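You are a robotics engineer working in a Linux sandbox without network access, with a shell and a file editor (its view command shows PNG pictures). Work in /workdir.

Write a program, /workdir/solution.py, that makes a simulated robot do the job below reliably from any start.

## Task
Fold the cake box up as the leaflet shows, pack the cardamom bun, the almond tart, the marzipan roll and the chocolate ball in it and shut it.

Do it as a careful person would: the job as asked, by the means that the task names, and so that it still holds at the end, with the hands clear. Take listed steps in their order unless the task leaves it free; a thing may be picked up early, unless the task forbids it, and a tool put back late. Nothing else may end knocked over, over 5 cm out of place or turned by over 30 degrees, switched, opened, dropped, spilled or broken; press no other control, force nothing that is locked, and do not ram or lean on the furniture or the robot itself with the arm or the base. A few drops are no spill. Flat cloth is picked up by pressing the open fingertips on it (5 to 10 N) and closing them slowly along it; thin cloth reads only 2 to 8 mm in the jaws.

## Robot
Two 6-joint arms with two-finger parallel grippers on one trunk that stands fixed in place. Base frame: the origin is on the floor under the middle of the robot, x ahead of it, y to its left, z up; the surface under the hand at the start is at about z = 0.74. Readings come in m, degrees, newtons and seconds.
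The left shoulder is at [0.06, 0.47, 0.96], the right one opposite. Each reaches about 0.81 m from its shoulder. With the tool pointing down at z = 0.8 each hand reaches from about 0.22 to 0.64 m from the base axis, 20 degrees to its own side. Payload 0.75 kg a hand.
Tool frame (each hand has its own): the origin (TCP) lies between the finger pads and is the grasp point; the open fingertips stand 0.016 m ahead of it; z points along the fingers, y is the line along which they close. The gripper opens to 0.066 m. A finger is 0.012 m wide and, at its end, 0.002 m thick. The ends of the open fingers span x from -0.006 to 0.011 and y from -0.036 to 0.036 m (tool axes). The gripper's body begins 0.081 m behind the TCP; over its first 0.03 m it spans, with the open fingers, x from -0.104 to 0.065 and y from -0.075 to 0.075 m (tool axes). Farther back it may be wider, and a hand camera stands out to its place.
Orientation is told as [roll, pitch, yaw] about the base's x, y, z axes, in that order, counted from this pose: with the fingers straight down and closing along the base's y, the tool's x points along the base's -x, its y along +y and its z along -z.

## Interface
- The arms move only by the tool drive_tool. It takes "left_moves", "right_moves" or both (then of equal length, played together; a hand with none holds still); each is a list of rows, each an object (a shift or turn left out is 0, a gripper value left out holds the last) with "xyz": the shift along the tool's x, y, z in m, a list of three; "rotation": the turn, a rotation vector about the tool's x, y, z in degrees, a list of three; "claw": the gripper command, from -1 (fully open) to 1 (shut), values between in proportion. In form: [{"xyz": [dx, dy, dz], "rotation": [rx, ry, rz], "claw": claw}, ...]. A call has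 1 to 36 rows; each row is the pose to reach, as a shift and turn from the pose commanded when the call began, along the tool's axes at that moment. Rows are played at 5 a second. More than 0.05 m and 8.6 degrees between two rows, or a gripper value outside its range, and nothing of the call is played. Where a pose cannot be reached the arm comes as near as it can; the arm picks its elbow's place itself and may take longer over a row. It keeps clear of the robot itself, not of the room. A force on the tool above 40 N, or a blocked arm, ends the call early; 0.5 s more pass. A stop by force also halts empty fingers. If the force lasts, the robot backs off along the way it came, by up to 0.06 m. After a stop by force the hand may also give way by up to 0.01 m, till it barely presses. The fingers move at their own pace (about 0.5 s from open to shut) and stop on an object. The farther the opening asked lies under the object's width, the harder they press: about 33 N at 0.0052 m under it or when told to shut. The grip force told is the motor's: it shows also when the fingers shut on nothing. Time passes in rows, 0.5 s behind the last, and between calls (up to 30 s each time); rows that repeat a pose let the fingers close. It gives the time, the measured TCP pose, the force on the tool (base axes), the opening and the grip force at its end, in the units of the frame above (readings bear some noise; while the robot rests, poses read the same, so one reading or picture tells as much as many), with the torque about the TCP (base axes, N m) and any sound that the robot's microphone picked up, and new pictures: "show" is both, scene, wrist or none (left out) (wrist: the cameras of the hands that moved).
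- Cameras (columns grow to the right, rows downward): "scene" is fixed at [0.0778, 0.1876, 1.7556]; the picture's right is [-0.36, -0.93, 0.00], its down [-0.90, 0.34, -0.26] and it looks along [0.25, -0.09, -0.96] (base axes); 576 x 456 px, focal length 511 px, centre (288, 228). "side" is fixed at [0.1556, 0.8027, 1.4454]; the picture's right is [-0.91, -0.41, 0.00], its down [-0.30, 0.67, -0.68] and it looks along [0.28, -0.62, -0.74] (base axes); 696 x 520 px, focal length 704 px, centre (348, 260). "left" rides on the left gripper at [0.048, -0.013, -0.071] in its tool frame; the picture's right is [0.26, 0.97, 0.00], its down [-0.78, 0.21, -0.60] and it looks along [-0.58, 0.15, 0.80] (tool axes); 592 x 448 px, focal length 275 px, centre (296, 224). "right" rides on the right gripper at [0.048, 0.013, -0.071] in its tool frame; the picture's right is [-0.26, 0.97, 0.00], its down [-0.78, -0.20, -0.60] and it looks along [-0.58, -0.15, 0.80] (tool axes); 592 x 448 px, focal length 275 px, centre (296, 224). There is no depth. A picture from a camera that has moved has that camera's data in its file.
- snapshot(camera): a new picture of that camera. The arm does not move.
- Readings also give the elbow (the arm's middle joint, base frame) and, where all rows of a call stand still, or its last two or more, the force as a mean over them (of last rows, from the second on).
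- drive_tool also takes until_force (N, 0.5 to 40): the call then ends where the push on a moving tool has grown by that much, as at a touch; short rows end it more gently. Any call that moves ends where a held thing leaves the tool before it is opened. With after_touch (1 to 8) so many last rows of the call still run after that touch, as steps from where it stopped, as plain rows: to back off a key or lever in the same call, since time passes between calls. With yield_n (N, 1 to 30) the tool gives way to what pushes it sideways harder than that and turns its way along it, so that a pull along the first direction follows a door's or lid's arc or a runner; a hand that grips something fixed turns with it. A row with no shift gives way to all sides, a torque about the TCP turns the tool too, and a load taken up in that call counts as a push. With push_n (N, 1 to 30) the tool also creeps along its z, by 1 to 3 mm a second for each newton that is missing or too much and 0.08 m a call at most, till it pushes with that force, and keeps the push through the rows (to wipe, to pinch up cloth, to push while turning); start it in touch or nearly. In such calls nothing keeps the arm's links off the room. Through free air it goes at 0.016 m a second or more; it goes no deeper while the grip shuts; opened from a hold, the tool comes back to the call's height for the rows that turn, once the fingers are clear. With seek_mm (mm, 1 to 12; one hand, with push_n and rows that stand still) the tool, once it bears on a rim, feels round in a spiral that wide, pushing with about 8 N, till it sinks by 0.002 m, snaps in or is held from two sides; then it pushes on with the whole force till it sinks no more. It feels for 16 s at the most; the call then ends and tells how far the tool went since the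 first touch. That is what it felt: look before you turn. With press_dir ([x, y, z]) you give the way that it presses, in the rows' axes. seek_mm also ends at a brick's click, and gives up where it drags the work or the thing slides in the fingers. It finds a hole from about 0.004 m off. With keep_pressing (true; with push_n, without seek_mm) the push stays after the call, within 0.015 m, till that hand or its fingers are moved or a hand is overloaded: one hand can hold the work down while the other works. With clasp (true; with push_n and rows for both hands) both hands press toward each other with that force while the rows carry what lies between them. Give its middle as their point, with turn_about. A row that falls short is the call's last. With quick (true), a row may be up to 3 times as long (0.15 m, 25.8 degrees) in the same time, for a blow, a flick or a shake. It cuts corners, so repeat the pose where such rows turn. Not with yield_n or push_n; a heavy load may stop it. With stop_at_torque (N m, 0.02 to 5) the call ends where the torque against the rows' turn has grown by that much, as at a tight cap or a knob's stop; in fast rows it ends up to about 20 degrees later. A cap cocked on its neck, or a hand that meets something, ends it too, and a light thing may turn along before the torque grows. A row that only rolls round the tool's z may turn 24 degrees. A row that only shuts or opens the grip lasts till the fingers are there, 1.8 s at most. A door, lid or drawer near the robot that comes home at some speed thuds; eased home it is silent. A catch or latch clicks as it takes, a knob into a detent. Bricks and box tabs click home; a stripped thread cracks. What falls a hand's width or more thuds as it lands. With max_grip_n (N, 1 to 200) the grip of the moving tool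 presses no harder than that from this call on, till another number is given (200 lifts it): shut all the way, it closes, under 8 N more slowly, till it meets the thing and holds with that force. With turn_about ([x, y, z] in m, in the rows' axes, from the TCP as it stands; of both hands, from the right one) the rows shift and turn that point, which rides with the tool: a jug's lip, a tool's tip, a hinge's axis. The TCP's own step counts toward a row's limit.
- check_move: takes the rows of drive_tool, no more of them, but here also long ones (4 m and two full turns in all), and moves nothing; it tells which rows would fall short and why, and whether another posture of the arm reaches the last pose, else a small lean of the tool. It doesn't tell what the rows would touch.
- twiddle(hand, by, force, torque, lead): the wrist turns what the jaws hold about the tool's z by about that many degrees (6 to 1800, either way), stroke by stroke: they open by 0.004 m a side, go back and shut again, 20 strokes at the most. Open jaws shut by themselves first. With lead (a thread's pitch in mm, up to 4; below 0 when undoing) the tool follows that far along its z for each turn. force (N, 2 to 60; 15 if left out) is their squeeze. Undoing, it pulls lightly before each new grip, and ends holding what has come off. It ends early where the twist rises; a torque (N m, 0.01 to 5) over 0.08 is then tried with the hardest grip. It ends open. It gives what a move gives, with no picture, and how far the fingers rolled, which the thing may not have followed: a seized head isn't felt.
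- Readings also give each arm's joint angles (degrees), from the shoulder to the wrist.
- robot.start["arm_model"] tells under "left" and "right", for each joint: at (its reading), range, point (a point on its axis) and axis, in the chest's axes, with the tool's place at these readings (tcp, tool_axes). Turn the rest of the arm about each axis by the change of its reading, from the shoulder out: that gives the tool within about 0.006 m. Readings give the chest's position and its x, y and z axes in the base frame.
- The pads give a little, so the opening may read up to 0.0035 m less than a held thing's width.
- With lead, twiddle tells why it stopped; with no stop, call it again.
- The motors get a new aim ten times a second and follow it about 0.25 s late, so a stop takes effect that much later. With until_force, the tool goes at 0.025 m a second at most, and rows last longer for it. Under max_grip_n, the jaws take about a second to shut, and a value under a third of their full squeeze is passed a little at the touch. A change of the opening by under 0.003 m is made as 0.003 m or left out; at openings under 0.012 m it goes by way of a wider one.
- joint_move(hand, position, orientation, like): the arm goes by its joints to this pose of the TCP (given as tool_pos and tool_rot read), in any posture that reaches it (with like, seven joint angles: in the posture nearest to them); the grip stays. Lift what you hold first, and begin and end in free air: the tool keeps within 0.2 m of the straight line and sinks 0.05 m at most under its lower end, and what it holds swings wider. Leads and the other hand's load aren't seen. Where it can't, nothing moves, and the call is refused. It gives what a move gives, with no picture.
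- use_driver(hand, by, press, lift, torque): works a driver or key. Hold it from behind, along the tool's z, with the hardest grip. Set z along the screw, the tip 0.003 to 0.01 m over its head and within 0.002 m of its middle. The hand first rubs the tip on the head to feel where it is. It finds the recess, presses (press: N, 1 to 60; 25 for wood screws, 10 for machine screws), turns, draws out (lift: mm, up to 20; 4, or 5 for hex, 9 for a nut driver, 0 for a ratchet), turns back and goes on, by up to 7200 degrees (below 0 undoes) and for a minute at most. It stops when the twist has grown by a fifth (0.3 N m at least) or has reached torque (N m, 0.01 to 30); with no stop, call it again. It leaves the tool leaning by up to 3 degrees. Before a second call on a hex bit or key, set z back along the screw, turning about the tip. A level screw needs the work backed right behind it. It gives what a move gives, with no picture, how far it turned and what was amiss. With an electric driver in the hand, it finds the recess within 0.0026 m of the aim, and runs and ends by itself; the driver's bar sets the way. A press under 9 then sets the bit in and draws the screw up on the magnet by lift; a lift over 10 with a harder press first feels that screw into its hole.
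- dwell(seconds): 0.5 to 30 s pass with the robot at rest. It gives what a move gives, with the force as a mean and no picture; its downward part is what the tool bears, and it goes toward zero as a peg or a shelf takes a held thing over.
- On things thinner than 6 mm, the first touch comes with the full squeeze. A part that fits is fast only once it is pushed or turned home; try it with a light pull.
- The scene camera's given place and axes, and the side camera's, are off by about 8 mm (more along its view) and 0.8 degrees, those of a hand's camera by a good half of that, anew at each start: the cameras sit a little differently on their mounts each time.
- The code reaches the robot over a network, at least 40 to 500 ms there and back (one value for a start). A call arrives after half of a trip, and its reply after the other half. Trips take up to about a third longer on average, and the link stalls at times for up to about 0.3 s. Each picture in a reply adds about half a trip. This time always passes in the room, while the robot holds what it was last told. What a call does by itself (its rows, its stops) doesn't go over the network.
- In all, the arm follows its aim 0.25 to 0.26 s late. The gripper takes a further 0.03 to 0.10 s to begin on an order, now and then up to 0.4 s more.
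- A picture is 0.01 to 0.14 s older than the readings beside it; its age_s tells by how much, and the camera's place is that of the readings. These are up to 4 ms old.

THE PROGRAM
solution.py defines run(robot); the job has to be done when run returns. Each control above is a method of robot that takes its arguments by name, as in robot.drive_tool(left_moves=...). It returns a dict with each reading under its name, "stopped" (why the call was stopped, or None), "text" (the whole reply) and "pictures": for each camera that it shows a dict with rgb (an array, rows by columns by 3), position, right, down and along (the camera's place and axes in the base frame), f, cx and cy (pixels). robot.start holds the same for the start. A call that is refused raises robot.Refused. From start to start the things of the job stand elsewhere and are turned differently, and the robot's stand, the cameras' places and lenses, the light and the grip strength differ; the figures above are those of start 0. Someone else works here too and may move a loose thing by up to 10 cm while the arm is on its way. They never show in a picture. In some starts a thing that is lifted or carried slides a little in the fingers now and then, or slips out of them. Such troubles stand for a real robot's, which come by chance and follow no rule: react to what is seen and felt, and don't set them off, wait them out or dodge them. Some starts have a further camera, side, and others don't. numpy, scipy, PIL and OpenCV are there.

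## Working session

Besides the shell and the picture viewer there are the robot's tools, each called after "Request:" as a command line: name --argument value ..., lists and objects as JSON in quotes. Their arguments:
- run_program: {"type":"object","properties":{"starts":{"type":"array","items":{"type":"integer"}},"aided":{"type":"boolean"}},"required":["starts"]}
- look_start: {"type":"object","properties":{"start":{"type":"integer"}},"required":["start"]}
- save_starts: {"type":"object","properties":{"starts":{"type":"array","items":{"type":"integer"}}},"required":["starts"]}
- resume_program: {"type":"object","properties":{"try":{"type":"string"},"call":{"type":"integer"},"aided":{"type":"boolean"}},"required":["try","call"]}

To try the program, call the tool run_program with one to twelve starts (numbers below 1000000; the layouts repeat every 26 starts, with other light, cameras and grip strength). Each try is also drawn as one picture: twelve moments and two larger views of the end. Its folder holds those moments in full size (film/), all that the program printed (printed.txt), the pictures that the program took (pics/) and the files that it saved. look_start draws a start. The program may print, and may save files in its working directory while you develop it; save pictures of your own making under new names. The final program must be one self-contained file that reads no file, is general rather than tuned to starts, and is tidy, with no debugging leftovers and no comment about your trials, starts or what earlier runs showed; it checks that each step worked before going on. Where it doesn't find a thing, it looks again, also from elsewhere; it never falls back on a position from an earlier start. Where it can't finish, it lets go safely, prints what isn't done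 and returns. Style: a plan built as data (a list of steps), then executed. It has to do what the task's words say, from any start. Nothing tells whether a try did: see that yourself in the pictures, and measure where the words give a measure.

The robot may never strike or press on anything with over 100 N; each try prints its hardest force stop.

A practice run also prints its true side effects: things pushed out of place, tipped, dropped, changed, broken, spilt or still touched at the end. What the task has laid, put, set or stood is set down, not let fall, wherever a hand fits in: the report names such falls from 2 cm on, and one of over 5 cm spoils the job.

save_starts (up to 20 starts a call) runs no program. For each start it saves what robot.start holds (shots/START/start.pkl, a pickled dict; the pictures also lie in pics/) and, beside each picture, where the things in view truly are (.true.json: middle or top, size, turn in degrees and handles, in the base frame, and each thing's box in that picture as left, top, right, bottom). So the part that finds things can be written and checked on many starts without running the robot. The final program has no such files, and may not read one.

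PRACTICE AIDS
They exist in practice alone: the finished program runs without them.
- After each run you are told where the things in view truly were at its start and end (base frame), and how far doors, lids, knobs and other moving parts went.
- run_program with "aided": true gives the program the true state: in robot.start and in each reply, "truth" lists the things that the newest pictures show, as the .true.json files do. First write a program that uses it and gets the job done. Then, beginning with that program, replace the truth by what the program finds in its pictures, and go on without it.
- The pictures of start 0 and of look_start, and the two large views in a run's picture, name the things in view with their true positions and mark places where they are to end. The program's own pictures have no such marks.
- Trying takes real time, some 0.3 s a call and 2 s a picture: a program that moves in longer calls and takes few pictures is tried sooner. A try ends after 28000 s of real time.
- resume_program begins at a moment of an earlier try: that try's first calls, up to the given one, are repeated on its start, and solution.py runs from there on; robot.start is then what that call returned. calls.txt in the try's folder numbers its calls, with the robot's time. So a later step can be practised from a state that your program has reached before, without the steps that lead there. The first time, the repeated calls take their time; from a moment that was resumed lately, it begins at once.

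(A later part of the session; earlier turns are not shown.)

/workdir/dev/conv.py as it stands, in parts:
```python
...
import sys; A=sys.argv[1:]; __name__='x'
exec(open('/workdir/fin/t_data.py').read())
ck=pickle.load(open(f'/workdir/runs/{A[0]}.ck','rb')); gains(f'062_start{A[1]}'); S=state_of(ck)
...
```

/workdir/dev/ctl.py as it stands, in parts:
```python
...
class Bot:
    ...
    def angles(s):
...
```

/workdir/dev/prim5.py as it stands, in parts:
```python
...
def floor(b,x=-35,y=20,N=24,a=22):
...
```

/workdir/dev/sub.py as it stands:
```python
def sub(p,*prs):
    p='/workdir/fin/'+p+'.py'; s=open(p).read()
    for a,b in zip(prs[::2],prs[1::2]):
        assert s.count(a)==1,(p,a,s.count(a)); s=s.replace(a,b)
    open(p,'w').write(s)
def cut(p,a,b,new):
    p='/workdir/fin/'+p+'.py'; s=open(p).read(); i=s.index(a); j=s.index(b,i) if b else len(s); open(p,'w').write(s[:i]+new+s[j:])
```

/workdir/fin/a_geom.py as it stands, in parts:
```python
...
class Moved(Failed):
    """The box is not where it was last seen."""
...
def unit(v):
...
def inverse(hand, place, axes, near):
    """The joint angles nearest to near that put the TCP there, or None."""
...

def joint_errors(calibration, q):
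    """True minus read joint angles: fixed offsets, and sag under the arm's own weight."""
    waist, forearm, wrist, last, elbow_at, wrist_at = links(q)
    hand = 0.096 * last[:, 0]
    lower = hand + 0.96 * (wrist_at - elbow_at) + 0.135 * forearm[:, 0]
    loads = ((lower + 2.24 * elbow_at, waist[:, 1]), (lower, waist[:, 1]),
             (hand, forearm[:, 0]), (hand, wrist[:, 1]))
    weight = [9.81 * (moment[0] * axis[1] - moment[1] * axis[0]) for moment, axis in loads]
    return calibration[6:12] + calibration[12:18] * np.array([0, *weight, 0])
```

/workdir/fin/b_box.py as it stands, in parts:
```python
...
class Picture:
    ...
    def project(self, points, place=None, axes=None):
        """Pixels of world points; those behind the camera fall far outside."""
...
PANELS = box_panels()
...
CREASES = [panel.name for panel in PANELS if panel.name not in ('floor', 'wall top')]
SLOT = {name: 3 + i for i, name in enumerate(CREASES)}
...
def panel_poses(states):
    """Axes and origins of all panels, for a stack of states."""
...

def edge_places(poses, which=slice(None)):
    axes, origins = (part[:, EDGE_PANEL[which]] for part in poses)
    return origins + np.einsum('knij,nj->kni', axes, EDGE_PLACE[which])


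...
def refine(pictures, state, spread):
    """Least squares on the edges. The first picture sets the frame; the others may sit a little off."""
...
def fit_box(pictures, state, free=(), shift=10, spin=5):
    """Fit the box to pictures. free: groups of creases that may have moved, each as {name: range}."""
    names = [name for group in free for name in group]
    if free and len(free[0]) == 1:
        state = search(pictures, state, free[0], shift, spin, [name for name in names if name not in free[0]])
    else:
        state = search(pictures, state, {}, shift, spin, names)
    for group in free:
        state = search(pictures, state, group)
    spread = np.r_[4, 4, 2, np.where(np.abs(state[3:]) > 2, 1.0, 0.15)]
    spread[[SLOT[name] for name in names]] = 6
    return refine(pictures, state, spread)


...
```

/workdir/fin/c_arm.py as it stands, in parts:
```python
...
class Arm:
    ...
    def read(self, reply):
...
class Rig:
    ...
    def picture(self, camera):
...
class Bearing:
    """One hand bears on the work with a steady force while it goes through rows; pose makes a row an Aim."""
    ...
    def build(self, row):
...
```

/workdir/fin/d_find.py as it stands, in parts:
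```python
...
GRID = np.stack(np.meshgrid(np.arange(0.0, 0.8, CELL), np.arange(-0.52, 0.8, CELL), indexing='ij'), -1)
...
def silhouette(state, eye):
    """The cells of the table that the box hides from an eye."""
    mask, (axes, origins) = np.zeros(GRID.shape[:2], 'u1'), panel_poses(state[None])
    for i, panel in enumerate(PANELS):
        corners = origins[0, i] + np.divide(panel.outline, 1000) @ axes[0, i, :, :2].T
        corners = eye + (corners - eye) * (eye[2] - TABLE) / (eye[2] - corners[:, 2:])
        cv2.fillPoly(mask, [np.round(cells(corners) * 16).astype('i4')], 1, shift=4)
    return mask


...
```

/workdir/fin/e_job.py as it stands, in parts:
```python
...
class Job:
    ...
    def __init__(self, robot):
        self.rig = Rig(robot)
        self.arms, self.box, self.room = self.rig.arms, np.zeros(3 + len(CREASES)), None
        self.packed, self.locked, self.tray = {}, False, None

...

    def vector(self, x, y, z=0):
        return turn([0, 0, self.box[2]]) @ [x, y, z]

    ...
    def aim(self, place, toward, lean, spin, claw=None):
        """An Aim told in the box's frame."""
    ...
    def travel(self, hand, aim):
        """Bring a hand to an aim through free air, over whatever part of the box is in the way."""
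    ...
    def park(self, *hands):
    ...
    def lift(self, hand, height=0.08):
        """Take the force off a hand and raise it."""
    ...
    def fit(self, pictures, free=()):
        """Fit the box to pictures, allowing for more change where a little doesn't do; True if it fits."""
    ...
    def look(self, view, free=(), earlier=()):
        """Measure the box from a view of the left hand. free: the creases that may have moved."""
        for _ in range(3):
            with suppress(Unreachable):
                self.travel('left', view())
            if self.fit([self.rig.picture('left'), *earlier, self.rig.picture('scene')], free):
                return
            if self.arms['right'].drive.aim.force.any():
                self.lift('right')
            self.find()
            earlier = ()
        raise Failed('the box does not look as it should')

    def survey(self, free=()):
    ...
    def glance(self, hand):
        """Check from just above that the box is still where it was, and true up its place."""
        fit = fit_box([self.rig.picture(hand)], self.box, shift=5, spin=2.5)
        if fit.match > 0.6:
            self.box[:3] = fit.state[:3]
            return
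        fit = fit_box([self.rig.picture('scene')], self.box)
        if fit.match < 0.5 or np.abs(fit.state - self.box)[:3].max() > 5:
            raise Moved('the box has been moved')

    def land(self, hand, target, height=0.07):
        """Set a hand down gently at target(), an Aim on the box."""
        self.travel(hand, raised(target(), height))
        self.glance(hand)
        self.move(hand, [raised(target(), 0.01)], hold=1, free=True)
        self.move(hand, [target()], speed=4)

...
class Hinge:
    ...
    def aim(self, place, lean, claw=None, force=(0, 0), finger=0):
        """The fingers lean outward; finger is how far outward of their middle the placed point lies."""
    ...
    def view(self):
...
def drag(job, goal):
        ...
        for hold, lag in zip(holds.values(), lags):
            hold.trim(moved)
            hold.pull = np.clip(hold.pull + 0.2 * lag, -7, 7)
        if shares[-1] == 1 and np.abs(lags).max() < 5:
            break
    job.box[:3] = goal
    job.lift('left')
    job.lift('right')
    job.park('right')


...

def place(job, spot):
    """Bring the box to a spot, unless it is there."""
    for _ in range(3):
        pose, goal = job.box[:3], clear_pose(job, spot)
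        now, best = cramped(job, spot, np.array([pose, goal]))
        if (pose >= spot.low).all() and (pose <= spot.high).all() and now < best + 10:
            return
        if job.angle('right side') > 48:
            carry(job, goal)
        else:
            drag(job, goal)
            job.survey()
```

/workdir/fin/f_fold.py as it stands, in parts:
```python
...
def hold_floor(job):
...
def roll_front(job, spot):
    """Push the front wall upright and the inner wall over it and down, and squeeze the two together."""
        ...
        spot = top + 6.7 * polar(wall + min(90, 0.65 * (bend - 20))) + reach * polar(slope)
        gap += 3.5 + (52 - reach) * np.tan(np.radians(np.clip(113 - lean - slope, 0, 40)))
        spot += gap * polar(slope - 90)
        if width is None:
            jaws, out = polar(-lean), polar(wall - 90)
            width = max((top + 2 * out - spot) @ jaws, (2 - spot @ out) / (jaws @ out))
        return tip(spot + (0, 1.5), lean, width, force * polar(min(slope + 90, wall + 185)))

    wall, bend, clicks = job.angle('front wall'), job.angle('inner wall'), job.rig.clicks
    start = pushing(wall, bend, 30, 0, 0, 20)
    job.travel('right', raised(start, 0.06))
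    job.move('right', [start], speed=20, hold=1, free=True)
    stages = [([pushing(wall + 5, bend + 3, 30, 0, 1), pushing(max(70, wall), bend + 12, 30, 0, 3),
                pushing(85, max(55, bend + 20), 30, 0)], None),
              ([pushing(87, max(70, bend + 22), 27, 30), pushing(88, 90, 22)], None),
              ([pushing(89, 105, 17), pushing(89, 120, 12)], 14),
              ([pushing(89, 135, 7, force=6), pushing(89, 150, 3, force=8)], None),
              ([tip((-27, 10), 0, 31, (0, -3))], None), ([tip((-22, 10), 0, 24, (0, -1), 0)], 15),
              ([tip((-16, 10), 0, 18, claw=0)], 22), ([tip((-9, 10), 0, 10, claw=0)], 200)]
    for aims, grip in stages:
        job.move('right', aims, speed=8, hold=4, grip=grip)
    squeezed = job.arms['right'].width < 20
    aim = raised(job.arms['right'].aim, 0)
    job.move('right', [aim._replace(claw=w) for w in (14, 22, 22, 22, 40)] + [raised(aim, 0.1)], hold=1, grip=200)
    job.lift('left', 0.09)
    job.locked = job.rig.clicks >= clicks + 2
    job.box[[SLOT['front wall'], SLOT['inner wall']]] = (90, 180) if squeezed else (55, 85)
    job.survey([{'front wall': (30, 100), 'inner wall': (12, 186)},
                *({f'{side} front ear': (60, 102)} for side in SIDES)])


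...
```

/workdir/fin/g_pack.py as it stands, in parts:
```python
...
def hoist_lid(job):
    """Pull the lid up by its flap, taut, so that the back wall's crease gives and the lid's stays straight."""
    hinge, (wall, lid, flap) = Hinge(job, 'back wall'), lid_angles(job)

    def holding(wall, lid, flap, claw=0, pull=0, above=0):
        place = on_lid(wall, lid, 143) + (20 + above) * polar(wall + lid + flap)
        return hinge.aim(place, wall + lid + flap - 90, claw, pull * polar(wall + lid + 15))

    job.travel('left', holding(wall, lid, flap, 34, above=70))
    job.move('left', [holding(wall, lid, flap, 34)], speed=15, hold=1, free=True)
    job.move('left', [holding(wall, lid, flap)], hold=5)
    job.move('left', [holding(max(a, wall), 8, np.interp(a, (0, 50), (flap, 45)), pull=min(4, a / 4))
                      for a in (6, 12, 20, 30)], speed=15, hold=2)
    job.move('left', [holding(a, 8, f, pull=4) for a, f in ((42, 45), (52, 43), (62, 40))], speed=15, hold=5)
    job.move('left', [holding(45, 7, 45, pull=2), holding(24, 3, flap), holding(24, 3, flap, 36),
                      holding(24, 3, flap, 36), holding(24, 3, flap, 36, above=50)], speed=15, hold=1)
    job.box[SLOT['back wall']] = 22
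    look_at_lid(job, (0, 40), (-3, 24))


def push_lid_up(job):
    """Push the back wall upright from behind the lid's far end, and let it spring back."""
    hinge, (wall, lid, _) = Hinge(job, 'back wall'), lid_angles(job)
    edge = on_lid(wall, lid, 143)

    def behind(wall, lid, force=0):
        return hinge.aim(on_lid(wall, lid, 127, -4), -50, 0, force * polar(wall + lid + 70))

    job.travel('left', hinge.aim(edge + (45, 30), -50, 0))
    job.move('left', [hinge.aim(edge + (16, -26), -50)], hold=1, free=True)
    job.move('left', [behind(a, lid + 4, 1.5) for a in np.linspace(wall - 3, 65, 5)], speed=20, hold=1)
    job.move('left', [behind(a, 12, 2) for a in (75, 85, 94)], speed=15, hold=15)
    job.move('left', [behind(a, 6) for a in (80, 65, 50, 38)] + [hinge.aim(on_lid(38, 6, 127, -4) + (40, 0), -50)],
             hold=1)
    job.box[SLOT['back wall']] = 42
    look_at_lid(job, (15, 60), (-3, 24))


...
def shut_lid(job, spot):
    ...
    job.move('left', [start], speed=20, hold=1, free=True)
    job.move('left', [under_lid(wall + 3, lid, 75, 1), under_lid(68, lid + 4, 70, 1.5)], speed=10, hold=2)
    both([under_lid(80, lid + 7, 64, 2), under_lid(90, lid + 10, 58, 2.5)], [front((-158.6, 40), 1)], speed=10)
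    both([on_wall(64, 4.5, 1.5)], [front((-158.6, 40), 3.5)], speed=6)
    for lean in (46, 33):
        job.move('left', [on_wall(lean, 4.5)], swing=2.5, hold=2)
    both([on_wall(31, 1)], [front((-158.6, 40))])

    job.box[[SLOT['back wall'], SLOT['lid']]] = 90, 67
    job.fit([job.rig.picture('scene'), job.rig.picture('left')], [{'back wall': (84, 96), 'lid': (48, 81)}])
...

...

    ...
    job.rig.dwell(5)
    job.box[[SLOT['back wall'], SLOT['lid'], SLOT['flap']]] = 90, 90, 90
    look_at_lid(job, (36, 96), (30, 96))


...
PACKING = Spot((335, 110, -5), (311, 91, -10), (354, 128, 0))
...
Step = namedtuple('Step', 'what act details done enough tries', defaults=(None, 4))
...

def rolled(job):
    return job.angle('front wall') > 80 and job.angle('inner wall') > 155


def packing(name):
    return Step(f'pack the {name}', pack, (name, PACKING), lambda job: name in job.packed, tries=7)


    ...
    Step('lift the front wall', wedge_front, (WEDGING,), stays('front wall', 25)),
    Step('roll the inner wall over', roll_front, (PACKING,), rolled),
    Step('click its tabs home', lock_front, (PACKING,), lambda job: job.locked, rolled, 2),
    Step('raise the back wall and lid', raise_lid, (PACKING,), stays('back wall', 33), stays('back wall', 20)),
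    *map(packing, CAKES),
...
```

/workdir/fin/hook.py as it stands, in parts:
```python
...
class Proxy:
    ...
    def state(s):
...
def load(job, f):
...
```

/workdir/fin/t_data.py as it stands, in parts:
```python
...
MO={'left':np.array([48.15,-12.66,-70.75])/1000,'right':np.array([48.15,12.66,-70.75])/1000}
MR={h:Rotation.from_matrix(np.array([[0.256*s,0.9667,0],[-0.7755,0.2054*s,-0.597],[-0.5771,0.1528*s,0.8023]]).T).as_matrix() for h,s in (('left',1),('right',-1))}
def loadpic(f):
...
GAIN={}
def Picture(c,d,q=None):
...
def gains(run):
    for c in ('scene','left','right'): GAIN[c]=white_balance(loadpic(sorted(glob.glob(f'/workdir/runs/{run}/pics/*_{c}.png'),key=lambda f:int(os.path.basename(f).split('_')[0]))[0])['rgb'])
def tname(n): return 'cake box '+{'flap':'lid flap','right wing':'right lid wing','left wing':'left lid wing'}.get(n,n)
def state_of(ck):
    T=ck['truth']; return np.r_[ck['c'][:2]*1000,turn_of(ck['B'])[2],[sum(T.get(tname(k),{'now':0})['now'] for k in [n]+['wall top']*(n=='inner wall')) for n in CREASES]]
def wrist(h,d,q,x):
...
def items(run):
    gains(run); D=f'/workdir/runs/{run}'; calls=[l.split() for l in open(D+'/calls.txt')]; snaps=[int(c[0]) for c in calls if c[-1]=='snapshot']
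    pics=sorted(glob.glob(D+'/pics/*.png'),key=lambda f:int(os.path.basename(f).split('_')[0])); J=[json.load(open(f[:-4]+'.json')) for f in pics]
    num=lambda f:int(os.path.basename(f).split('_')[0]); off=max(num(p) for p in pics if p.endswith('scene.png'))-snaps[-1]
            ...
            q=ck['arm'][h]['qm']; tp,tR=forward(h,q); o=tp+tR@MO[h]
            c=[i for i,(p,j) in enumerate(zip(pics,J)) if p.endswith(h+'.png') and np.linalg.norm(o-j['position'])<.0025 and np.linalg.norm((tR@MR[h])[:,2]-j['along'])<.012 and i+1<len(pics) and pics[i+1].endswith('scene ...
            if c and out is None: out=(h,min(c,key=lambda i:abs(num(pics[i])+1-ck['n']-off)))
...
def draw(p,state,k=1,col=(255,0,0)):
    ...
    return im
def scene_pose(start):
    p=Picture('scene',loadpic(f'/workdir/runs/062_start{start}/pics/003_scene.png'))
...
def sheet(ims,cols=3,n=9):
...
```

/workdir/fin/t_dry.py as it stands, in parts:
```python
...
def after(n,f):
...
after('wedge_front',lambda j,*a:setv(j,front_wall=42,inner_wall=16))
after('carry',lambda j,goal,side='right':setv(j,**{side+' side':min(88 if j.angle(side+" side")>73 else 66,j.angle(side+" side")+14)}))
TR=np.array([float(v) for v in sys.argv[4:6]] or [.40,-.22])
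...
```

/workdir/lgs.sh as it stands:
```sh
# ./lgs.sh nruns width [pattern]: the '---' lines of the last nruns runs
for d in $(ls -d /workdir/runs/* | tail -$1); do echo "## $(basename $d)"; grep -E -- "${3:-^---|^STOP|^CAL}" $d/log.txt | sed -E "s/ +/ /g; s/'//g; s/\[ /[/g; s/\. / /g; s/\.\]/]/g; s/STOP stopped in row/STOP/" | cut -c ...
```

```bash
cd /workdir; ./lgs.sh 1 170 '^---|^STOP|^CAKE|^===|^TEXT|^SHORT'
```

```text
## 075_start48
=== STEP 14 roll the inner wall over 1744 t1513
--- carry<roll_front 1761 t1529 359 214 1 d -0.3 -1.0 0.1 fw43 iw16 f60 rs82 rfe80 rbe80 rw88 ls88 lfe84 lbe74(+8) lw90 
--- carry<roll_front 1776 t1544 332 110 -5 d 0.3 -2.1 -0.0 fw42 iw16 f60 rs88 rfe84 rbe80 rw88 ls88 lfe84 lbe74(+7) lw90 
SHORT left hand would fall short: row 18, 19, 20, 21, 22 (row 18: the arm would meet the other arm; short by 0.004 m and 4.0 degrees; no clear posture reaches the last po
--- FAILED 1814 Unreachable the left hand would fall short play<travel<look<survey<roll_front
--- survey<roll_front 1816 t1589 329 111 -5 d 0.5 -3.2 0.0 fw90 iw178(+3) f60(-6) rs90(-4) rfe90(-14) rbe80 rw88(-4) ls91(-17) lfe90(-15) lbe71(-69) lw89(-3) 
=== end None 1816 t1589 329 111 -5 d 0.5 -3.2 0.0 fw90 iw178(+3) f60(-6) rs90(-4) rfe90(-14) rbe80 rw88(-4) ls91(-17) lfe90(-15) lbe71(-69) lw89(-3) 
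=== STEP 15 click its tabs home 1816 t1589
--- FAILED 1822 Moved the box has been moved glance<land<lock_front<run<run
--- survey<run 1830 t1612 329 111 -5 d 0.5 0.4 -0.1 fw90(-3) iw178(+4) f60(-5) rs90(-3) rfe90(-13) rbe80 rw88(-4) ls91(-17) lfe90(-14) lbe71(-69) lw89(-3) 
--- FAILED 1836 Moved the box has been moved glance<land<lock_front<run<run
--- survey<run 1844 t1636 329 111 -5 d 0.7 -0.1 -0.0 fw90 iw178(+4) f60(+3) rs90 rfe90(-7) rbe80(+3) rw88(-6) ls91 lfe90(-14) lbe71(-69) lw89(-3) 
=== end None 1844 t1636 329 111 -5 d 0.7 -0.1 -0.0 fw90 iw178(+4) f60(+3) rs90 rfe90(-7) rbe80(+3) rw88(-6) ls91 lfe90(-14) lbe71(-69) lw89(-3) 
=== STEP 16 raise the back wall and lid 1844 t1636
--- look_at_lid<hoist_lid 1871 t1672 332 115 -5 d 0.1 -0.6 0.4 fw49 iw111 bw21(+3) f60 rs84(-5) rfe82(-34) rbe81 rw88 ls82(-3) lfe80(-6) lbe83(-81) lw89 
--- look_at_lid<push_lid_up 1885 t1698 332 115 -5 d 0.7 1.2 0.3 fw49(-3) iw111 bw40 l0(+3) f59 rs82 rfe82(-37) rbe81 rw88 ls82(-3) lfe80(-4) lbe83(-81) lw89 
=== end None 1887 t1702 332 115 -5 d 0.7 1.2 0.3 fw49(-3) iw111 bw40 l0(+3) f59 rs82 rfe82(-37) rbe81 rw88 ls82(-3) lfe80(-4) lbe83(-81) lw89 
=== STEP 17 pack the cardamom bun 1887 t1702
CAKE 1892 bun scene 220 match 0.58 368 -141 0 err -1.0 -0.0 -163.0 local 58 -253 17 tilt 0
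CAKE 1892 tart scene 220 match 0.59 316 -253 100.0 err 0.0 0.0 -79.0 local 14 -369 17 tilt 0
CAKE 1892 roll scene 220 match 0.65 400 -231 110.0 err 1.0 -2.0 -68.0 local 95 -338 16 tilt 2
CAKE 1892 ball scene 220 match 0.72 289 -162 0 err 1.0 0.0 -163.0 local -21 -281 19 tilt 0
CAKE 1895 bun right 170 match 0.77 368 -142 0 err -1.0 -0.5 -163.0 local 58 -253 17 tilt 0
CAKE 1900 bun right 24 match 0.81 369 -142 0 err 0.0 -0.5 -163.0 local 58 -253 17 tilt 0
--- FAILED 1912 Moved the box has been moved glance<pack<run<run<<module>
--- survey<run 1928 t1759 332 115 -5 d 0.4 -1.4 0.1 fw49 iw111 bw40 l4 f59 rs82 rfe80(-35) rbe81 rw88 ls82(-3) lfe80(-4) lbe83(-81) lw89 
CAKE 1933 bun right 170 match 0.76 365 -145 0 err -1.0 -0.5 -163.0 local 56 -253 17 tilt 0
CAKE 1938 bun right 24 match 0.82 366 -145 0 err 0.0 -0.5 -163.0 local 56 -253 17 tilt 0
--- FAILED 1950 Moved the box has been moved glance<pack<run<run<<module>
--- survey<run 1966 t1816 332 115 -5 d -1.8 -1.4 0.2 fw49 iw111 bw40 l4 f59 rs82 rfe80(-34) rbe81 rw88 ls82(-3) lfe80(-4) lbe83(-81) lw89 
CAKE 1971 bun right 170 match 0.76 363 -147 0 err -1.0 0.5 -161.0 local 56 -257 17 tilt 0
CAKE 1976 bun right 24 match 0.80 364 -148 0 err 0.0 -0.5 -161.0 local 56 -257 17 tilt 0
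--- FAILED 1988 Moved the box has been moved glance<pack<run<run<<module>
--- survey<run 2004 t1873 332 115 -5 d 0.2 -1.3 0.1 fw49 iw111 bw40 l4 f59 rs82 rfe80(-34) rbe81 rw88 ls82(-3) lfe80(-4) lbe83(-81) lw89 
CAKE 2009 bun right 170 match 0.76 361 -149 0 err 0.0 0.5 -161.0 local 51 -259 17 tilt 0
CAKE 2014 bun right 24 match 0.81 362 -149 0 err 1.0 0.5 -161.0 local 51 -259 17 tilt 0
--- FAILED 2026 Moved the box has been moved glance<pack<run<run<<module>
--- survey<run 2042 t1928 332 115 -5 d -0.1 -1.5 0.1 fw49 iw111 bw40 l4 f59 rs82 rfe80(-34) rbe81 rw88 ls82(-3) lfe80(-4) lbe83(-81) lw89 
CAKE 2047 bun right 170 match 0.75 359 -152 0 err -1.0 -0.5 -160.0 local 51 -261 17 tilt 0
CAKE 2052 bun right 24 match 0.81 360 -151 0 err 0.0 0.5 -160.0 local 51 -261 17 tilt 0
--- FAILED 2064 Moved the box has been moved glance<pack<run<run<<module>
--- survey<run 2080 t1985 332 115 -5 d -0.3 -1.7 0.1 fw49 iw111 bw40 l4 f59 rs82(-3) rfe80(-33) rbe81 rw88 ls82(-3) lfe80(-4) lbe83(-81) lw89 
CAKE 2085 bun right 170 match 0.75 355 -154 0 err -1.0 -0.5 -159.0 local 47 -263 17 tilt 0
CAKE 2088 bun right 24 match 0.80 355 -154 0 err -1.0 -0.5 -159.0 local 47 -263 17 tilt 0
--- FAILED 2100 Moved the box has been moved glance<pack<run<run<<module>
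--- survey<run 2116 t2042 332 115 -5 d -0.3 -1.8 0.1 fw49 iw111 bw40 l4 f59 rs82(-3) rfe80(-33) rbe81 rw88 ls82(-3) lfe80(-4) lbe83(-81) lw89(-3) 
CAKE 2121 bun right 170 match 0.74 348 -156 0 err -1.0 -0.5 -160.0 local 40 -266 17 tilt 0
CAKE 2124 bun right 24 match 0.80 349 -156 0 err 0.0 -0.5 -160.0 local 40 -266 17 tilt 0
--- FAILED 2136 Moved the box has been moved glance<pack<run<run<<module>
--- survey<run 2152 t2099 332 115 -5 d -0.4 -1.7 0.2 fw49 iw111 bw40 l4 f59 rs82(-3) rfe80(-33) rbe81 rw88 ls82(-3) lfe80(-4) lbe83(-81) lw89(-3) 
=== end the box has been moved 2152 t2099 332 115 -5 d -0.4 -1.7 0.2 fw49 iw111 bw40 l4 f59 rs82(-3) rfe80(-33) rbe81 rw88 ls82(-3) lfe80(-4) lbe83(-81) lw89(-3) 
=== cpu 15 mem 207540
```

```bash
cd /workdir; grep -E "FIT (181[0-9]|182[0-9]|183[0-9]|19(0|1|2)[0-9])" runs/075_start48/log.txt; awk '($1>=1790 && $1<=1822)' runs/075_start48/log.txt | cut -c1-150 | grep -v "^[A-Z=-]"; cat > dev/ov.py <<'EOF'
"overlay: python3 dev/ov.py run ck call [call...]  (draws the checkpoint's estimate on those snapshots; 'T' prefix for the truth)"
import sys; A=sys.argv[1:]; __name__='x'
exec(open('/workdir/fin/t_data.py').read())
def shot(run,ck,n):
    D=f'/workdir/runs/{run}'; num=lambda f:int(os.path.basename(f).split('_')[0]); pics=sorted(glob.glob(D+'/pics/*.png'),key=num)
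    snaps=[int(l.split()[0]) for l in open(D+'/calls.txt') if l.split()[-1]=='snapshot']; f=pics[snaps.index(n)-len(snaps)]; c=f[:-4].split('_')[-1]; d=loadpic(f); GAIN.update(ck['rig']['gains'])
    if c=='scene': p=Picture(c,d); p.place,p.axes=ck['rig']['scene_pose']; return p
    R=unit([d['right'],d['down'],d['along']]).T@MR[c].T; q=inverse(c,np.array(d['position'])-R@MO[c],R,np.array([0,0,0,0,1.5,0])); return wrist(c,d,q,ck['arms'][c]['calibration'])
def ckp(run,n): return pickle.load(open(f'/workdir/runs/{run}/{n}.ck','rb'))
def truth(ck): return np.r_[ck['pose'],[sum(ck['truth'].get(tname(k),{'now':0})['now'] for k in [n]+['wall top']*(n=='inner wall')) for n in CREASES]]
if A:
    ck=ckp(A[0],A[1].lstrip('T')); S=truth(ck) if A[1][0]=='T' else ck['job']['box']; ims=[]
    for n in A[2:]:
        p=shot(A[0],ck,int(n)); f=fit_box([p],S,shift=5,spin=2.5); print(n,p.camera,round(f.match,2),(f.state-S)[:3].round(1),f.doubt[:3].round(1),f.edges.sum()); ims.append(draw(p,S))
    sheet(ims,min(3,len(ims)) if len(ims)!=4 else 2)
EOF
python3 dev/ov.py 075_start48 T1816 1815 1816 1821 1822 1829 1835
```

```text
  FIT 1816 ['l', 's'] 10 match 0.46 -1.0 6.9 1.0 cpu 0.7
  FIT 1816 ['l', 's'] 30 match 0.43 -1.4 6.5 0.9 cpu 0.7
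  FIT 1816 ['l', 's'] 10 match 0.58 -2.0 0.9 0.8 cpu 0.8
  FIT 1821 ['r'] 5 match 0.22 -0.6 2.3 -0.2 cpu 0.0
  FIT 1822 ['s'] 10 match 0.49 -0.8 1.3 -0.1 cpu 0.0
  FIT 1830 ['l', 's'] 10 match 0.68 0.1 2.8 -0.1 cpu 0.0
  FIT 1830 ['l', 's'] 30 match 0.72 0.0 3.5 -0.1 cpu 0.0
  FIT 1830 ['l', 's'] 10 match 0.65 -0.3 3.1 -0.1 cpu 1.1
  FIT 1835 ['r'] 5 match 0.15 -1.5 -0.6 -1.1 cpu 0.0
  FIT 1836 ['s'] 10 match 0.49 -0.5 -1.9 0.1 cpu 0.0
  FIT 1911 ['r'] 5 match 0.28 -1.4 8.8 -2.9 cpu 0.0
  FIT 1912 ['s'] 10 match 0.42 -1.1 -0.1 0.1 cpu 0.0
  FIT 1928 ['l', 's'] 10 match 0.79 -0.3 -2.8 -0.2 cpu 0.0
  1791 travel<roll_front r 1563.4 [-50.5 -163.4 106.3] e -0.5 1.1 -2.3 / -0.3 -0.3 0.3 ff 0 0 0 F 1 -0 5 b 3 w 0.0 25.7
  1793 roll_front<run r 1565.0 [-51.8 -164.5 46.5] e -1.8 -0.1 -2.2 / -0.2 -0.3 0.3 ff 0 0 0 F -0 0 5 b -2 w 0.0 26.3
  1795 roll_front<run r 1569.7 [-56.0 -61.0 76.2] e -6.0 -1.1 -5.4 / -1.1 0.3 0.4 ff -0 3 -3 F -6 -19 3 b -4 w 0.0 25.6
  1797 roll_front<run r 1572.0 [-53.9 -47.5 60.3] e -3.6 -1.8 -3.4 / -1.3 -0.3 1.1 ff -0 0 -4 F -5 -11 6 b 0 w 37.1 0.9
  1799 roll_front<run r 1574.3 [-51.5 -41.6 42.4] e -1.3 -3.2 -0.5 / -0.8 -0.0 0.6 ff 0 -0 -4 F -6 -14 8 b 2 w 41.3 0.3
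  1801 roll_front<run r 1576.6 [-50.8 -48.6 13.3] e -0.8 -4.1 -5.4 / -1.3 -0.0 -0.0 ff 0 -1 -8 F -4 -11 6 b 0 w 34.6 2.0
  1803 roll_front<run r 1578.6 [-51.0 -48.3 10.3] e -1.0 1.2 0.4 / -0.2 -0.2 0.2 ff 0 0 -3 F -5 -15 6 b -2 w 31.0 1.5
  1805 roll_front<run r 1580.3 [-51.2 -50.6 10.1] e -1.2 3.8 -0.0 / 0.5 -0.3 0.4 ff 0 0 -1 F 5 24 1 b 11 w 24.3 13.2
  1807 roll_front<run r 1582.0 [-51.1 -59.0 10.4] e -1.1 2.5 0.4 / 0.5 -0.3 0.5 ff 0 0 0 F 5 25 -5 b 6 w 16.0 17.2
  1809 roll_front<run r 1583.8 [-50.8 -66.1 10.3] e -0.8 2.2 0.3 / 0.3 -0.3 0.7 ff 0 0 0 F 5 24 -4 b 6 w 8.3 30.1
  1811 roll_front<run r 1587.0 [-48.3 -54.0 106.3] e 1.8 -1.8 -3.3 / -1.1 -0.1 0.3 ff 0 0 0 F -2 -3 -7 b -2 w 40.6 0.0
  1813 lift<roll_front l 1589.0 [-22.8 45.4 94.8] e -2.8 0.4 1.8 / 0.1 0.1 -0.5 ff 0 0 0 F -0 -1 -9 b -1 w 0.0 24.6
  1818 travel<park l 1594.5 [-52.9 317.2 241.0] e 0.9 8.3 1.0 / 0.5 -0.7 1.7 ff 0 0 0 F 12 -2 2 b 5 w 65.6 0.1
  1820 travel<land r 1598.8 [-1.3 -74.8 103.4] e -1.3 -1.6 -3.6 / -0.8 0.5 -0.0 ff 0 0 0 F 7 15 -4 b 1 w 0.0 22.4
1815 left 0.64 [ 0.4 -3.8  0.1] [0.7 0.6 0.2] 25
1816 scene 0.38 [ 1.4 -0.8  0.6] [0.7 0.7 0.2] 48
1821 right 0.73 [ 0.2 -1.7 -0.3] [0.6 0.5 0.2] 35
1822 scene 0.42 [0.  0.2 0. ] [0.6 0.6 0.2] 78
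1829 left 0.69 [-0.4 -1.8  0.2] [0.8 0.8 0.2] 35
1835 right 0.71 [ 0.5 -1.5 -0.1] [0.7 0.6 0.2] 34
```

View /workdir/v/a.png

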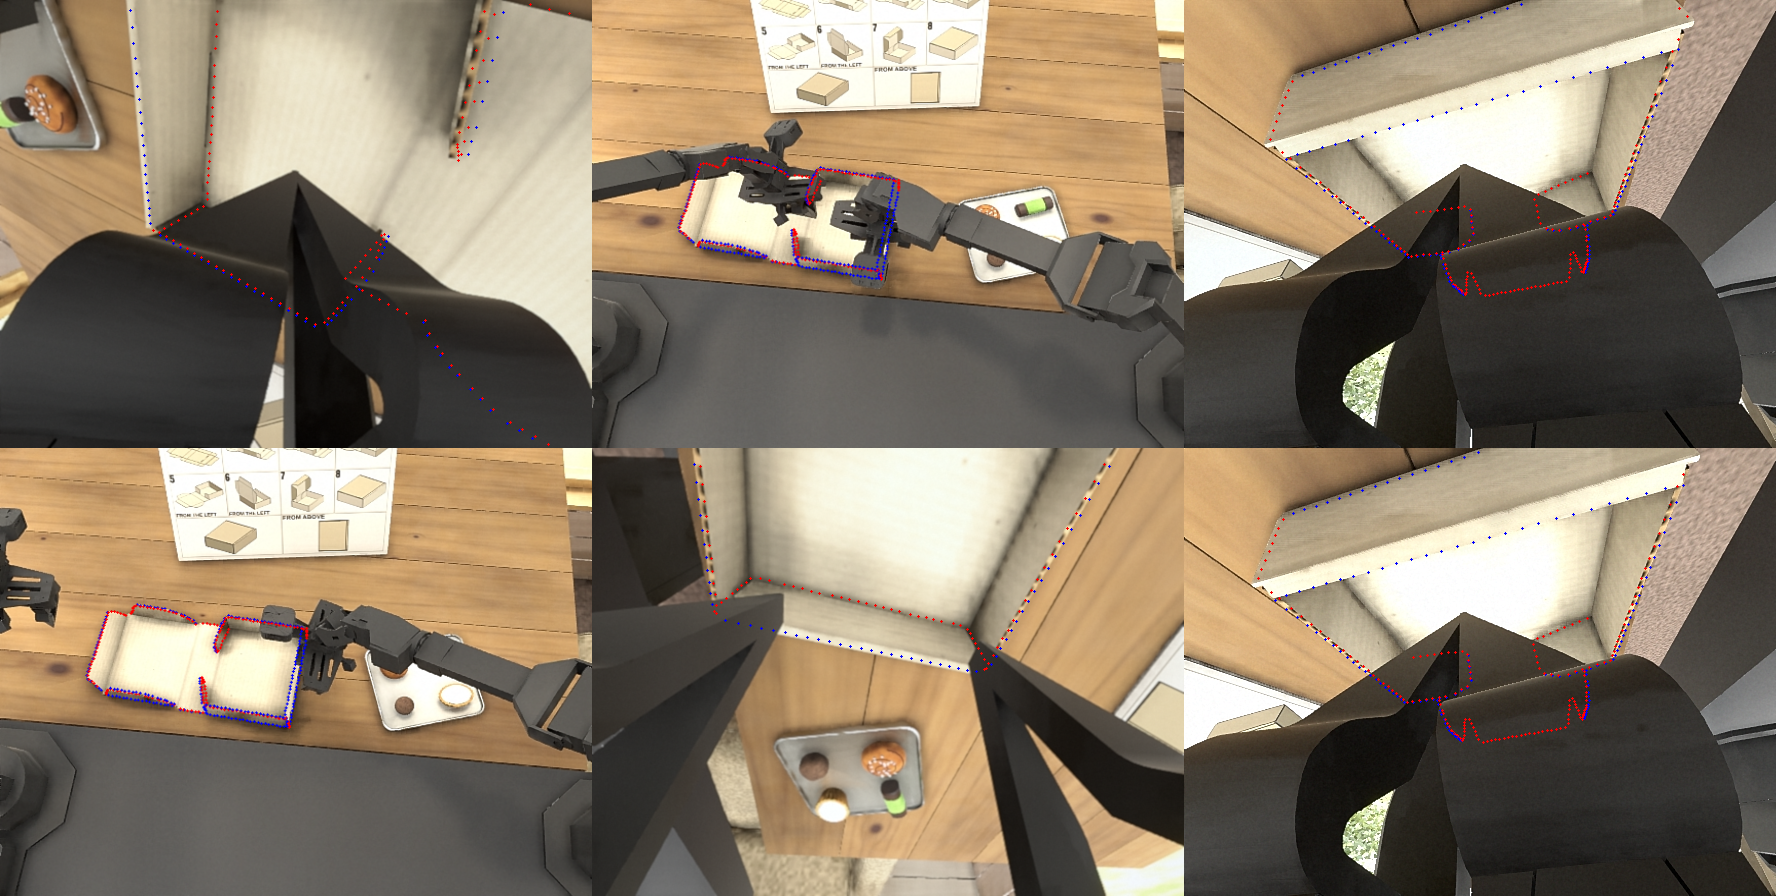

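```bash
cd /workdir; python3 - <<'EOF'
exec(open('/workdir/dev/sub.py').read())
sub('b_box',"""    return refine(pictures, state, spread)
""","""    fit = refine(pictures, state, spread)
    unseen = (spread > 5) & (fit.doubt > 3.5)
    fit.state[unseen] = before[unseen]
    return fit


def bare_share(picture, state):
    \"\"\"How much of the place where the box should be shows the table instead.\"\"\"
    mask = np.zeros(picture.wood.shape, 'u1')
    for corners in panel_corners(state):
        cv2.fillPoly(mask, [np.round(picture.project(corners)).astype('i4')], 1)
    mask = cv2.erode(mask, np.ones((5, 5), 'u1')) > 0
    return picture.wood[mask].sum() / max(1, (~picture.robot)[mask].sum())
""","    names = [name for group in free for name in group]\n","    before, names = state, [name for group in free for name in group]\n",
"def edge_places(","""def panel_corners(state):
    axes, origins = panel_poses(state[None])
    return [origins[0, i] + np.divide(panel.outline, 1000) @ axes[0, i, :, :2].T for i, panel in enumerate(PANELS)]


def edge_places(""")
cut('d_find',"    mask, (axes, origins) = np.zeros(GRID","        corners = eye +","""    mask = np.zeros(GRID.shape[:2], 'u1')
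    for corners in panel_corners(state):
""")
cut('e_job',"        fit = fit_box([self.rig.picture('scene')], self.box)\n","    def land(","""        scene = self.rig.picture('scene')
        if bare_share(scene, self.box) > 0.05 or np.abs(fit_box([scene], self.box).state - self.box)[:3].max() > 6:
            raise Moved('the box has been moved')

""")
sub('e_job',"""        for _ in range(3):
            with suppress(Unreachable):
                self.travel('left', view())
""","""        if not self.arms['right'].aim.force.any():
            self.park('right')
        for _ in range(3):
            with suppress(Unreachable):
                self.travel('left', view())
""","self.packed, self.locked, self.tray = {}, False, None","self.packed, self.tray = {}, None")
sub('f_fold',"wall, bend, clicks = job.angle('front wall'), job.angle('inner wall'), job.rig.clicks","wall, bend = job.angle('front wall'), job.angle('inner wall')",
"    job.locked = job.rig.clicks >= clicks + 2\n","","    place(job, spot)\n    hold_floor(job)\n    hinge, edge","    place(job, spot)\n    hold_floor(job)\n    job.rig.clicks = 0\n    hinge, edge")
cut('f_fold',"    job.box[[SLOT['front wall'], SLOT['inner wall']]] = (90, 180)",None,'''    if squeezed:
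        job.expect({'front wall': 90, 'inner wall': 180, 'left front ear': 90, 'right front ear': 90})
    else:
        job.expect({'front wall': 55, 'inner wall': 85})
    job.survey([{'front wall': (30, 100), 'inner wall': (12, 186)}])


def rolled(job):
    return job.angle('front wall') > 80 and job.angle('inner wall') > 155


def locked(job):
    return rolled(job) and job.rig.clicks >= 2


def press_ridge(job):
    """Press on top of the rolled wall until both its tabs click into the floor."""
    job.park('left')
    for x, force in ((0, 20), (-45, 23), (45, 23), (0, 26)):
        def pose(_=None):
            return job.aim((x, -73.2, 57), 90, 25, 180, 0)
        job.land('right', pose, 0.05)
        bearing = Bearing(job.rig, 'right', force, pose)
        bearing.asked = 8
        bearing.build(None)
        job.lift('right', 0.05)
        if locked(job):
            break
    job.survey([{'front wall': (40, 100), 'inner wall': (60, 186)}])


def lock_front(job, spot):
    if not rolled(job):
        roll_front(job, spot)
    if rolled(job) and not locked(job):
        place(job, spot)
        press_ridge(job)
''')
sub('e_job',"    def vector(self, x","""    def expect(self, angles):
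        for name, angle in angles.items():
            self.box[SLOT[name]] = angle

    def vector(self, x""")
cut('g_pack',"def rolled(job)","def packing(","")
cut('g_pack',"    Step('roll the inner wall over'","    Step('raise the back","    Step('roll the inner wall over and click it home', lock_front, (PACKING,), locked, rolled, 5),\n")
sub('g_pack',"job.box[SLOT['back wall']] = 22","job.expect({'back wall': 22})","job.box[SLOT['back wall']] = 42","job.expect({'back wall': 42})",
"job.box[[SLOT['back wall'], SLOT['lid']]] = 90, 67","job.expect({'back wall': 90, 'lid': 67})","job.box[[SLOT['back wall'], SLOT['lid'], SLOT['flap']]] = 90, 90, 90","job.expect({'back wall': 90, 'lid': 90, 'flap': 90})",
"                job.park('right')\n                job.survey()","                job.survey()")
sub('t_dry',"after('carry'","after('press_ridge',lambda j:setattr(j.rig,'clicks',2))\nafter('carry'")
EOF
cat > /tmp/t.py <<'EOF'
import sys; sys.argv=['x']; exec(open('/workdir/dev/ov.py').read())
for c,ns in ((1816,(1816,1822,1836)),(1928,(1912,1928,1950))):
  ck=ckp('075_start48',c); S=truth(ck)
  for n in ns:
    p=shot('075_start48',ck,n); print(n,[ (round(bare_share(p,S+np.r_[d,np.zeros(13)]),3), np.abs(fit_box([p],S+np.r_[d,np.zeros(13)]).state-S-np.r_[d,np.zeros(13)])[:3].max().round()) for d in ((0,0,0),(8,0,0),(0,8,0),(0,-15,0),(15,0,0),(0,30,0),(0,-30,0),(0,0,8))])
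EOF
python3 /tmp/t.py | sed 's/np.float64//g'; python3 fin/t_dry.py 250 200 30 | tail -3
```

```text
1816 [((0.009), (1.0)), ((0.02), (7.0)), ((0.019), (7.0)), ((0.018), (14.0)), ((0.038), (14.0)), ((0.075), (7.0)), ((0.04), (5.0)), ((0.109), (5.0))]
1822 [((0.009), (0.0)), ((0.024), (8.0)), ((0.022), (9.0)), ((0.024), (14.0)), ((0.049), (14.0)), ((0.082), (4.0)), ((0.046), (10.0)), ((0.09), (7.0))]
1836 [((0.009), (1.0)), ((0.023), (8.0)), ((0.022), (9.0)), ((0.023), (14.0)), ((0.048), (14.0)), ((0.083), (4.0)), ((0.045), (10.0)), ((0.091), (7.0))]
1912 [((0.011), (1.0)), ((0.027), (9.0)), ((0.039), (8.0)), ((0.031), (14.0)), ((0.051), (12.0)), ((0.123), (14.0)), ((0.07), (4.0)), ((0.066), (7.0))]
1928 [((0.007), (1.0)), ((0.016), (9.0)), ((0.024), (9.0)), ((0.041), (14.0)), ((0.033), (12.0)), ((0.081), (8.0)), ((0.097), (4.0)), ((0.068), (7.0))]
1950 [((0.011), (1.0)), ((0.028), (9.0)), ((0.039), (9.0)), ((0.034), (14.0)), ((0.053), (13.0)), ((0.123), (17.0)), ((0.073), (13.0)), ((0.066), (7.0))]
--- NEAR ['q2'] right [0.361 0.141 0.752] [65. 67. 37. -5. 50. 11.]
--- NEAR ['q2'] right [0.291 0.155 0.766] [ 63.  67.  35.  24.  59. -56.]
dry 1634 s 1349 calls /tmp/tmproqsnowc
```

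```bash
cd /workdir && ls && ls runs | tail -5 && wc -l fin/*.py && cat mk3.sh && cat dev/x1.py
```

```text
__pycache__
dev
dry2.py
fin
geo.py
lg.sh
lg2.sh
lg3.sh
lgs.sh
mk.sh
mk2.sh
mk3.sh
pics
rect.py
runs
shots
solution.py
start0
v
072_start125
072_start127
073_start48
074_start48
075_start48
   153 fin/a_geom.py
   371 fin/b_box.py
   225 fin/c_arm.py
   205 fin/d_find.py
   296 fin/e_job.py
   258 fin/f_fold.py
   318 fin/g_pack.py
   131 fin/hook.py
    10 fin/t_cakes0.py
    14 fin/t_cakes1.py
    14 fin/t_cakes2.py
    15 fin/t_cakes3.py
    16 fin/t_cal.py
    10 fin/t_col.py
    45 fin/t_data.py
    73 fin/t_dry.py
    11 fin/t_find.py
    22 fin/t_fit.py
    12 fin/t_lay.py
  2199 total
# ./mk3.sh            -> clean solution.py
# ./mk3.sh 'CODE'     -> with the dev hook; CODE sets RESUME, FIRST, LAST, ...
cd /workdir; cat fin/[a-g]_*.py > solution.py
if [ -n "$1" ]; then cat fin/hook.py >> solution.py; echo "$1" >> solution.py; fi
python3 -m py_compile solution.py
COUNT=[0]
def pinch_up(job, hinge, squeeze, top):
    COUNT[0]+=1; v=(int(abs(P.start['left_tool_pos'][0])*1e4)+COUNT[0])%4; high,fast=v&1,v>>1
    arm, span, lean = job.arms['left'], hinge.length + 4, -1.6; before=P.state()[SLOT[hinge.name]]
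    width = min(JAWS, span + 5)
    bearing = seat(job, hinge, 24, 4, lean, width)
    unloaded = arm.torque @ arm.tips()[1][:, 0]; o=[]
    drop=lambda: -arm.tips()[1][2, 1] * hinge.outer * width
    last=-9
    for _ in range(12):
        d=drop(); tq=(arm.torque @ arm.tips()[1][:, 0] - unloaded)*hinge.outer; o+=[f'{d:.1f}:{tq:.1f}']
        if d > 3.3 or lean<-5.5 or d > 2.2 and abs(tq) > 0.55: break
        lean -= np.clip(0.6 * (2.6 - d), 0.4, 0.8)
        bearing.go([(lean, width, None)], hold=1, gain=0.3)
    bearing.go([(lean, w, span - 10) for w in np.linspace(width, span, 3)], hold=6, grip=9)
    o=o[-3:]+[f'a{lean:.1f} | {arm.width-span:.1f}/{arm.squeeze:.0f} d{drop():.1f} z{job.local(arm.finger(hinge.outer))[2]:.1f} |']
    bearing.go([(a, arm.width, None) for a in ramp(lean, 2, 4)], chunk=9); lean=2
    if high: bearing.go([(lean, arm.width, span-10)], hold=4, grip=16); o+=[f'({arm.width-span:.1f}/{arm.squeeze:.0f})']
    for goal in ramp(lean, top, 2 if fast else 6):
        if arm.width < span - 8 or arm.width < span - 6 and arm.squeeze < 2: break
        bearing.go([(a, arm.width, None) for a in ramp(lean, goal, 6 if lean < 10 and not fast else 3)], chunk=9)
        lean = goal; o+=[f'{arm.width-span:.1f}/{arm.squeeze:.0f}']
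    unseat(job, hinge, bearing, max(lean, 1))
    log('PIN', short(hinge.name), 'H' if high else '-', 'F' if fast else '-', f'{before:.1f}=>{P.state()[SLOT[hinge.name]]:.1f}', *o)
PLAN1=[PLAN[0],crease('right side',7,0,SIDE_RIGHT),crease('right wing',7,0,LID_EDGES),crease('flap',7,0,LID_EDGES),crease('inner wall',7,0,Spot((380,210,0),(340,186,-10),(440,250,8)))]
CONFIG=lambda t: dict(RESUME='074_start48/1744',FIRST=14) if t>1 else dict(PLAN=PLAN1,UNTIL=480)
```

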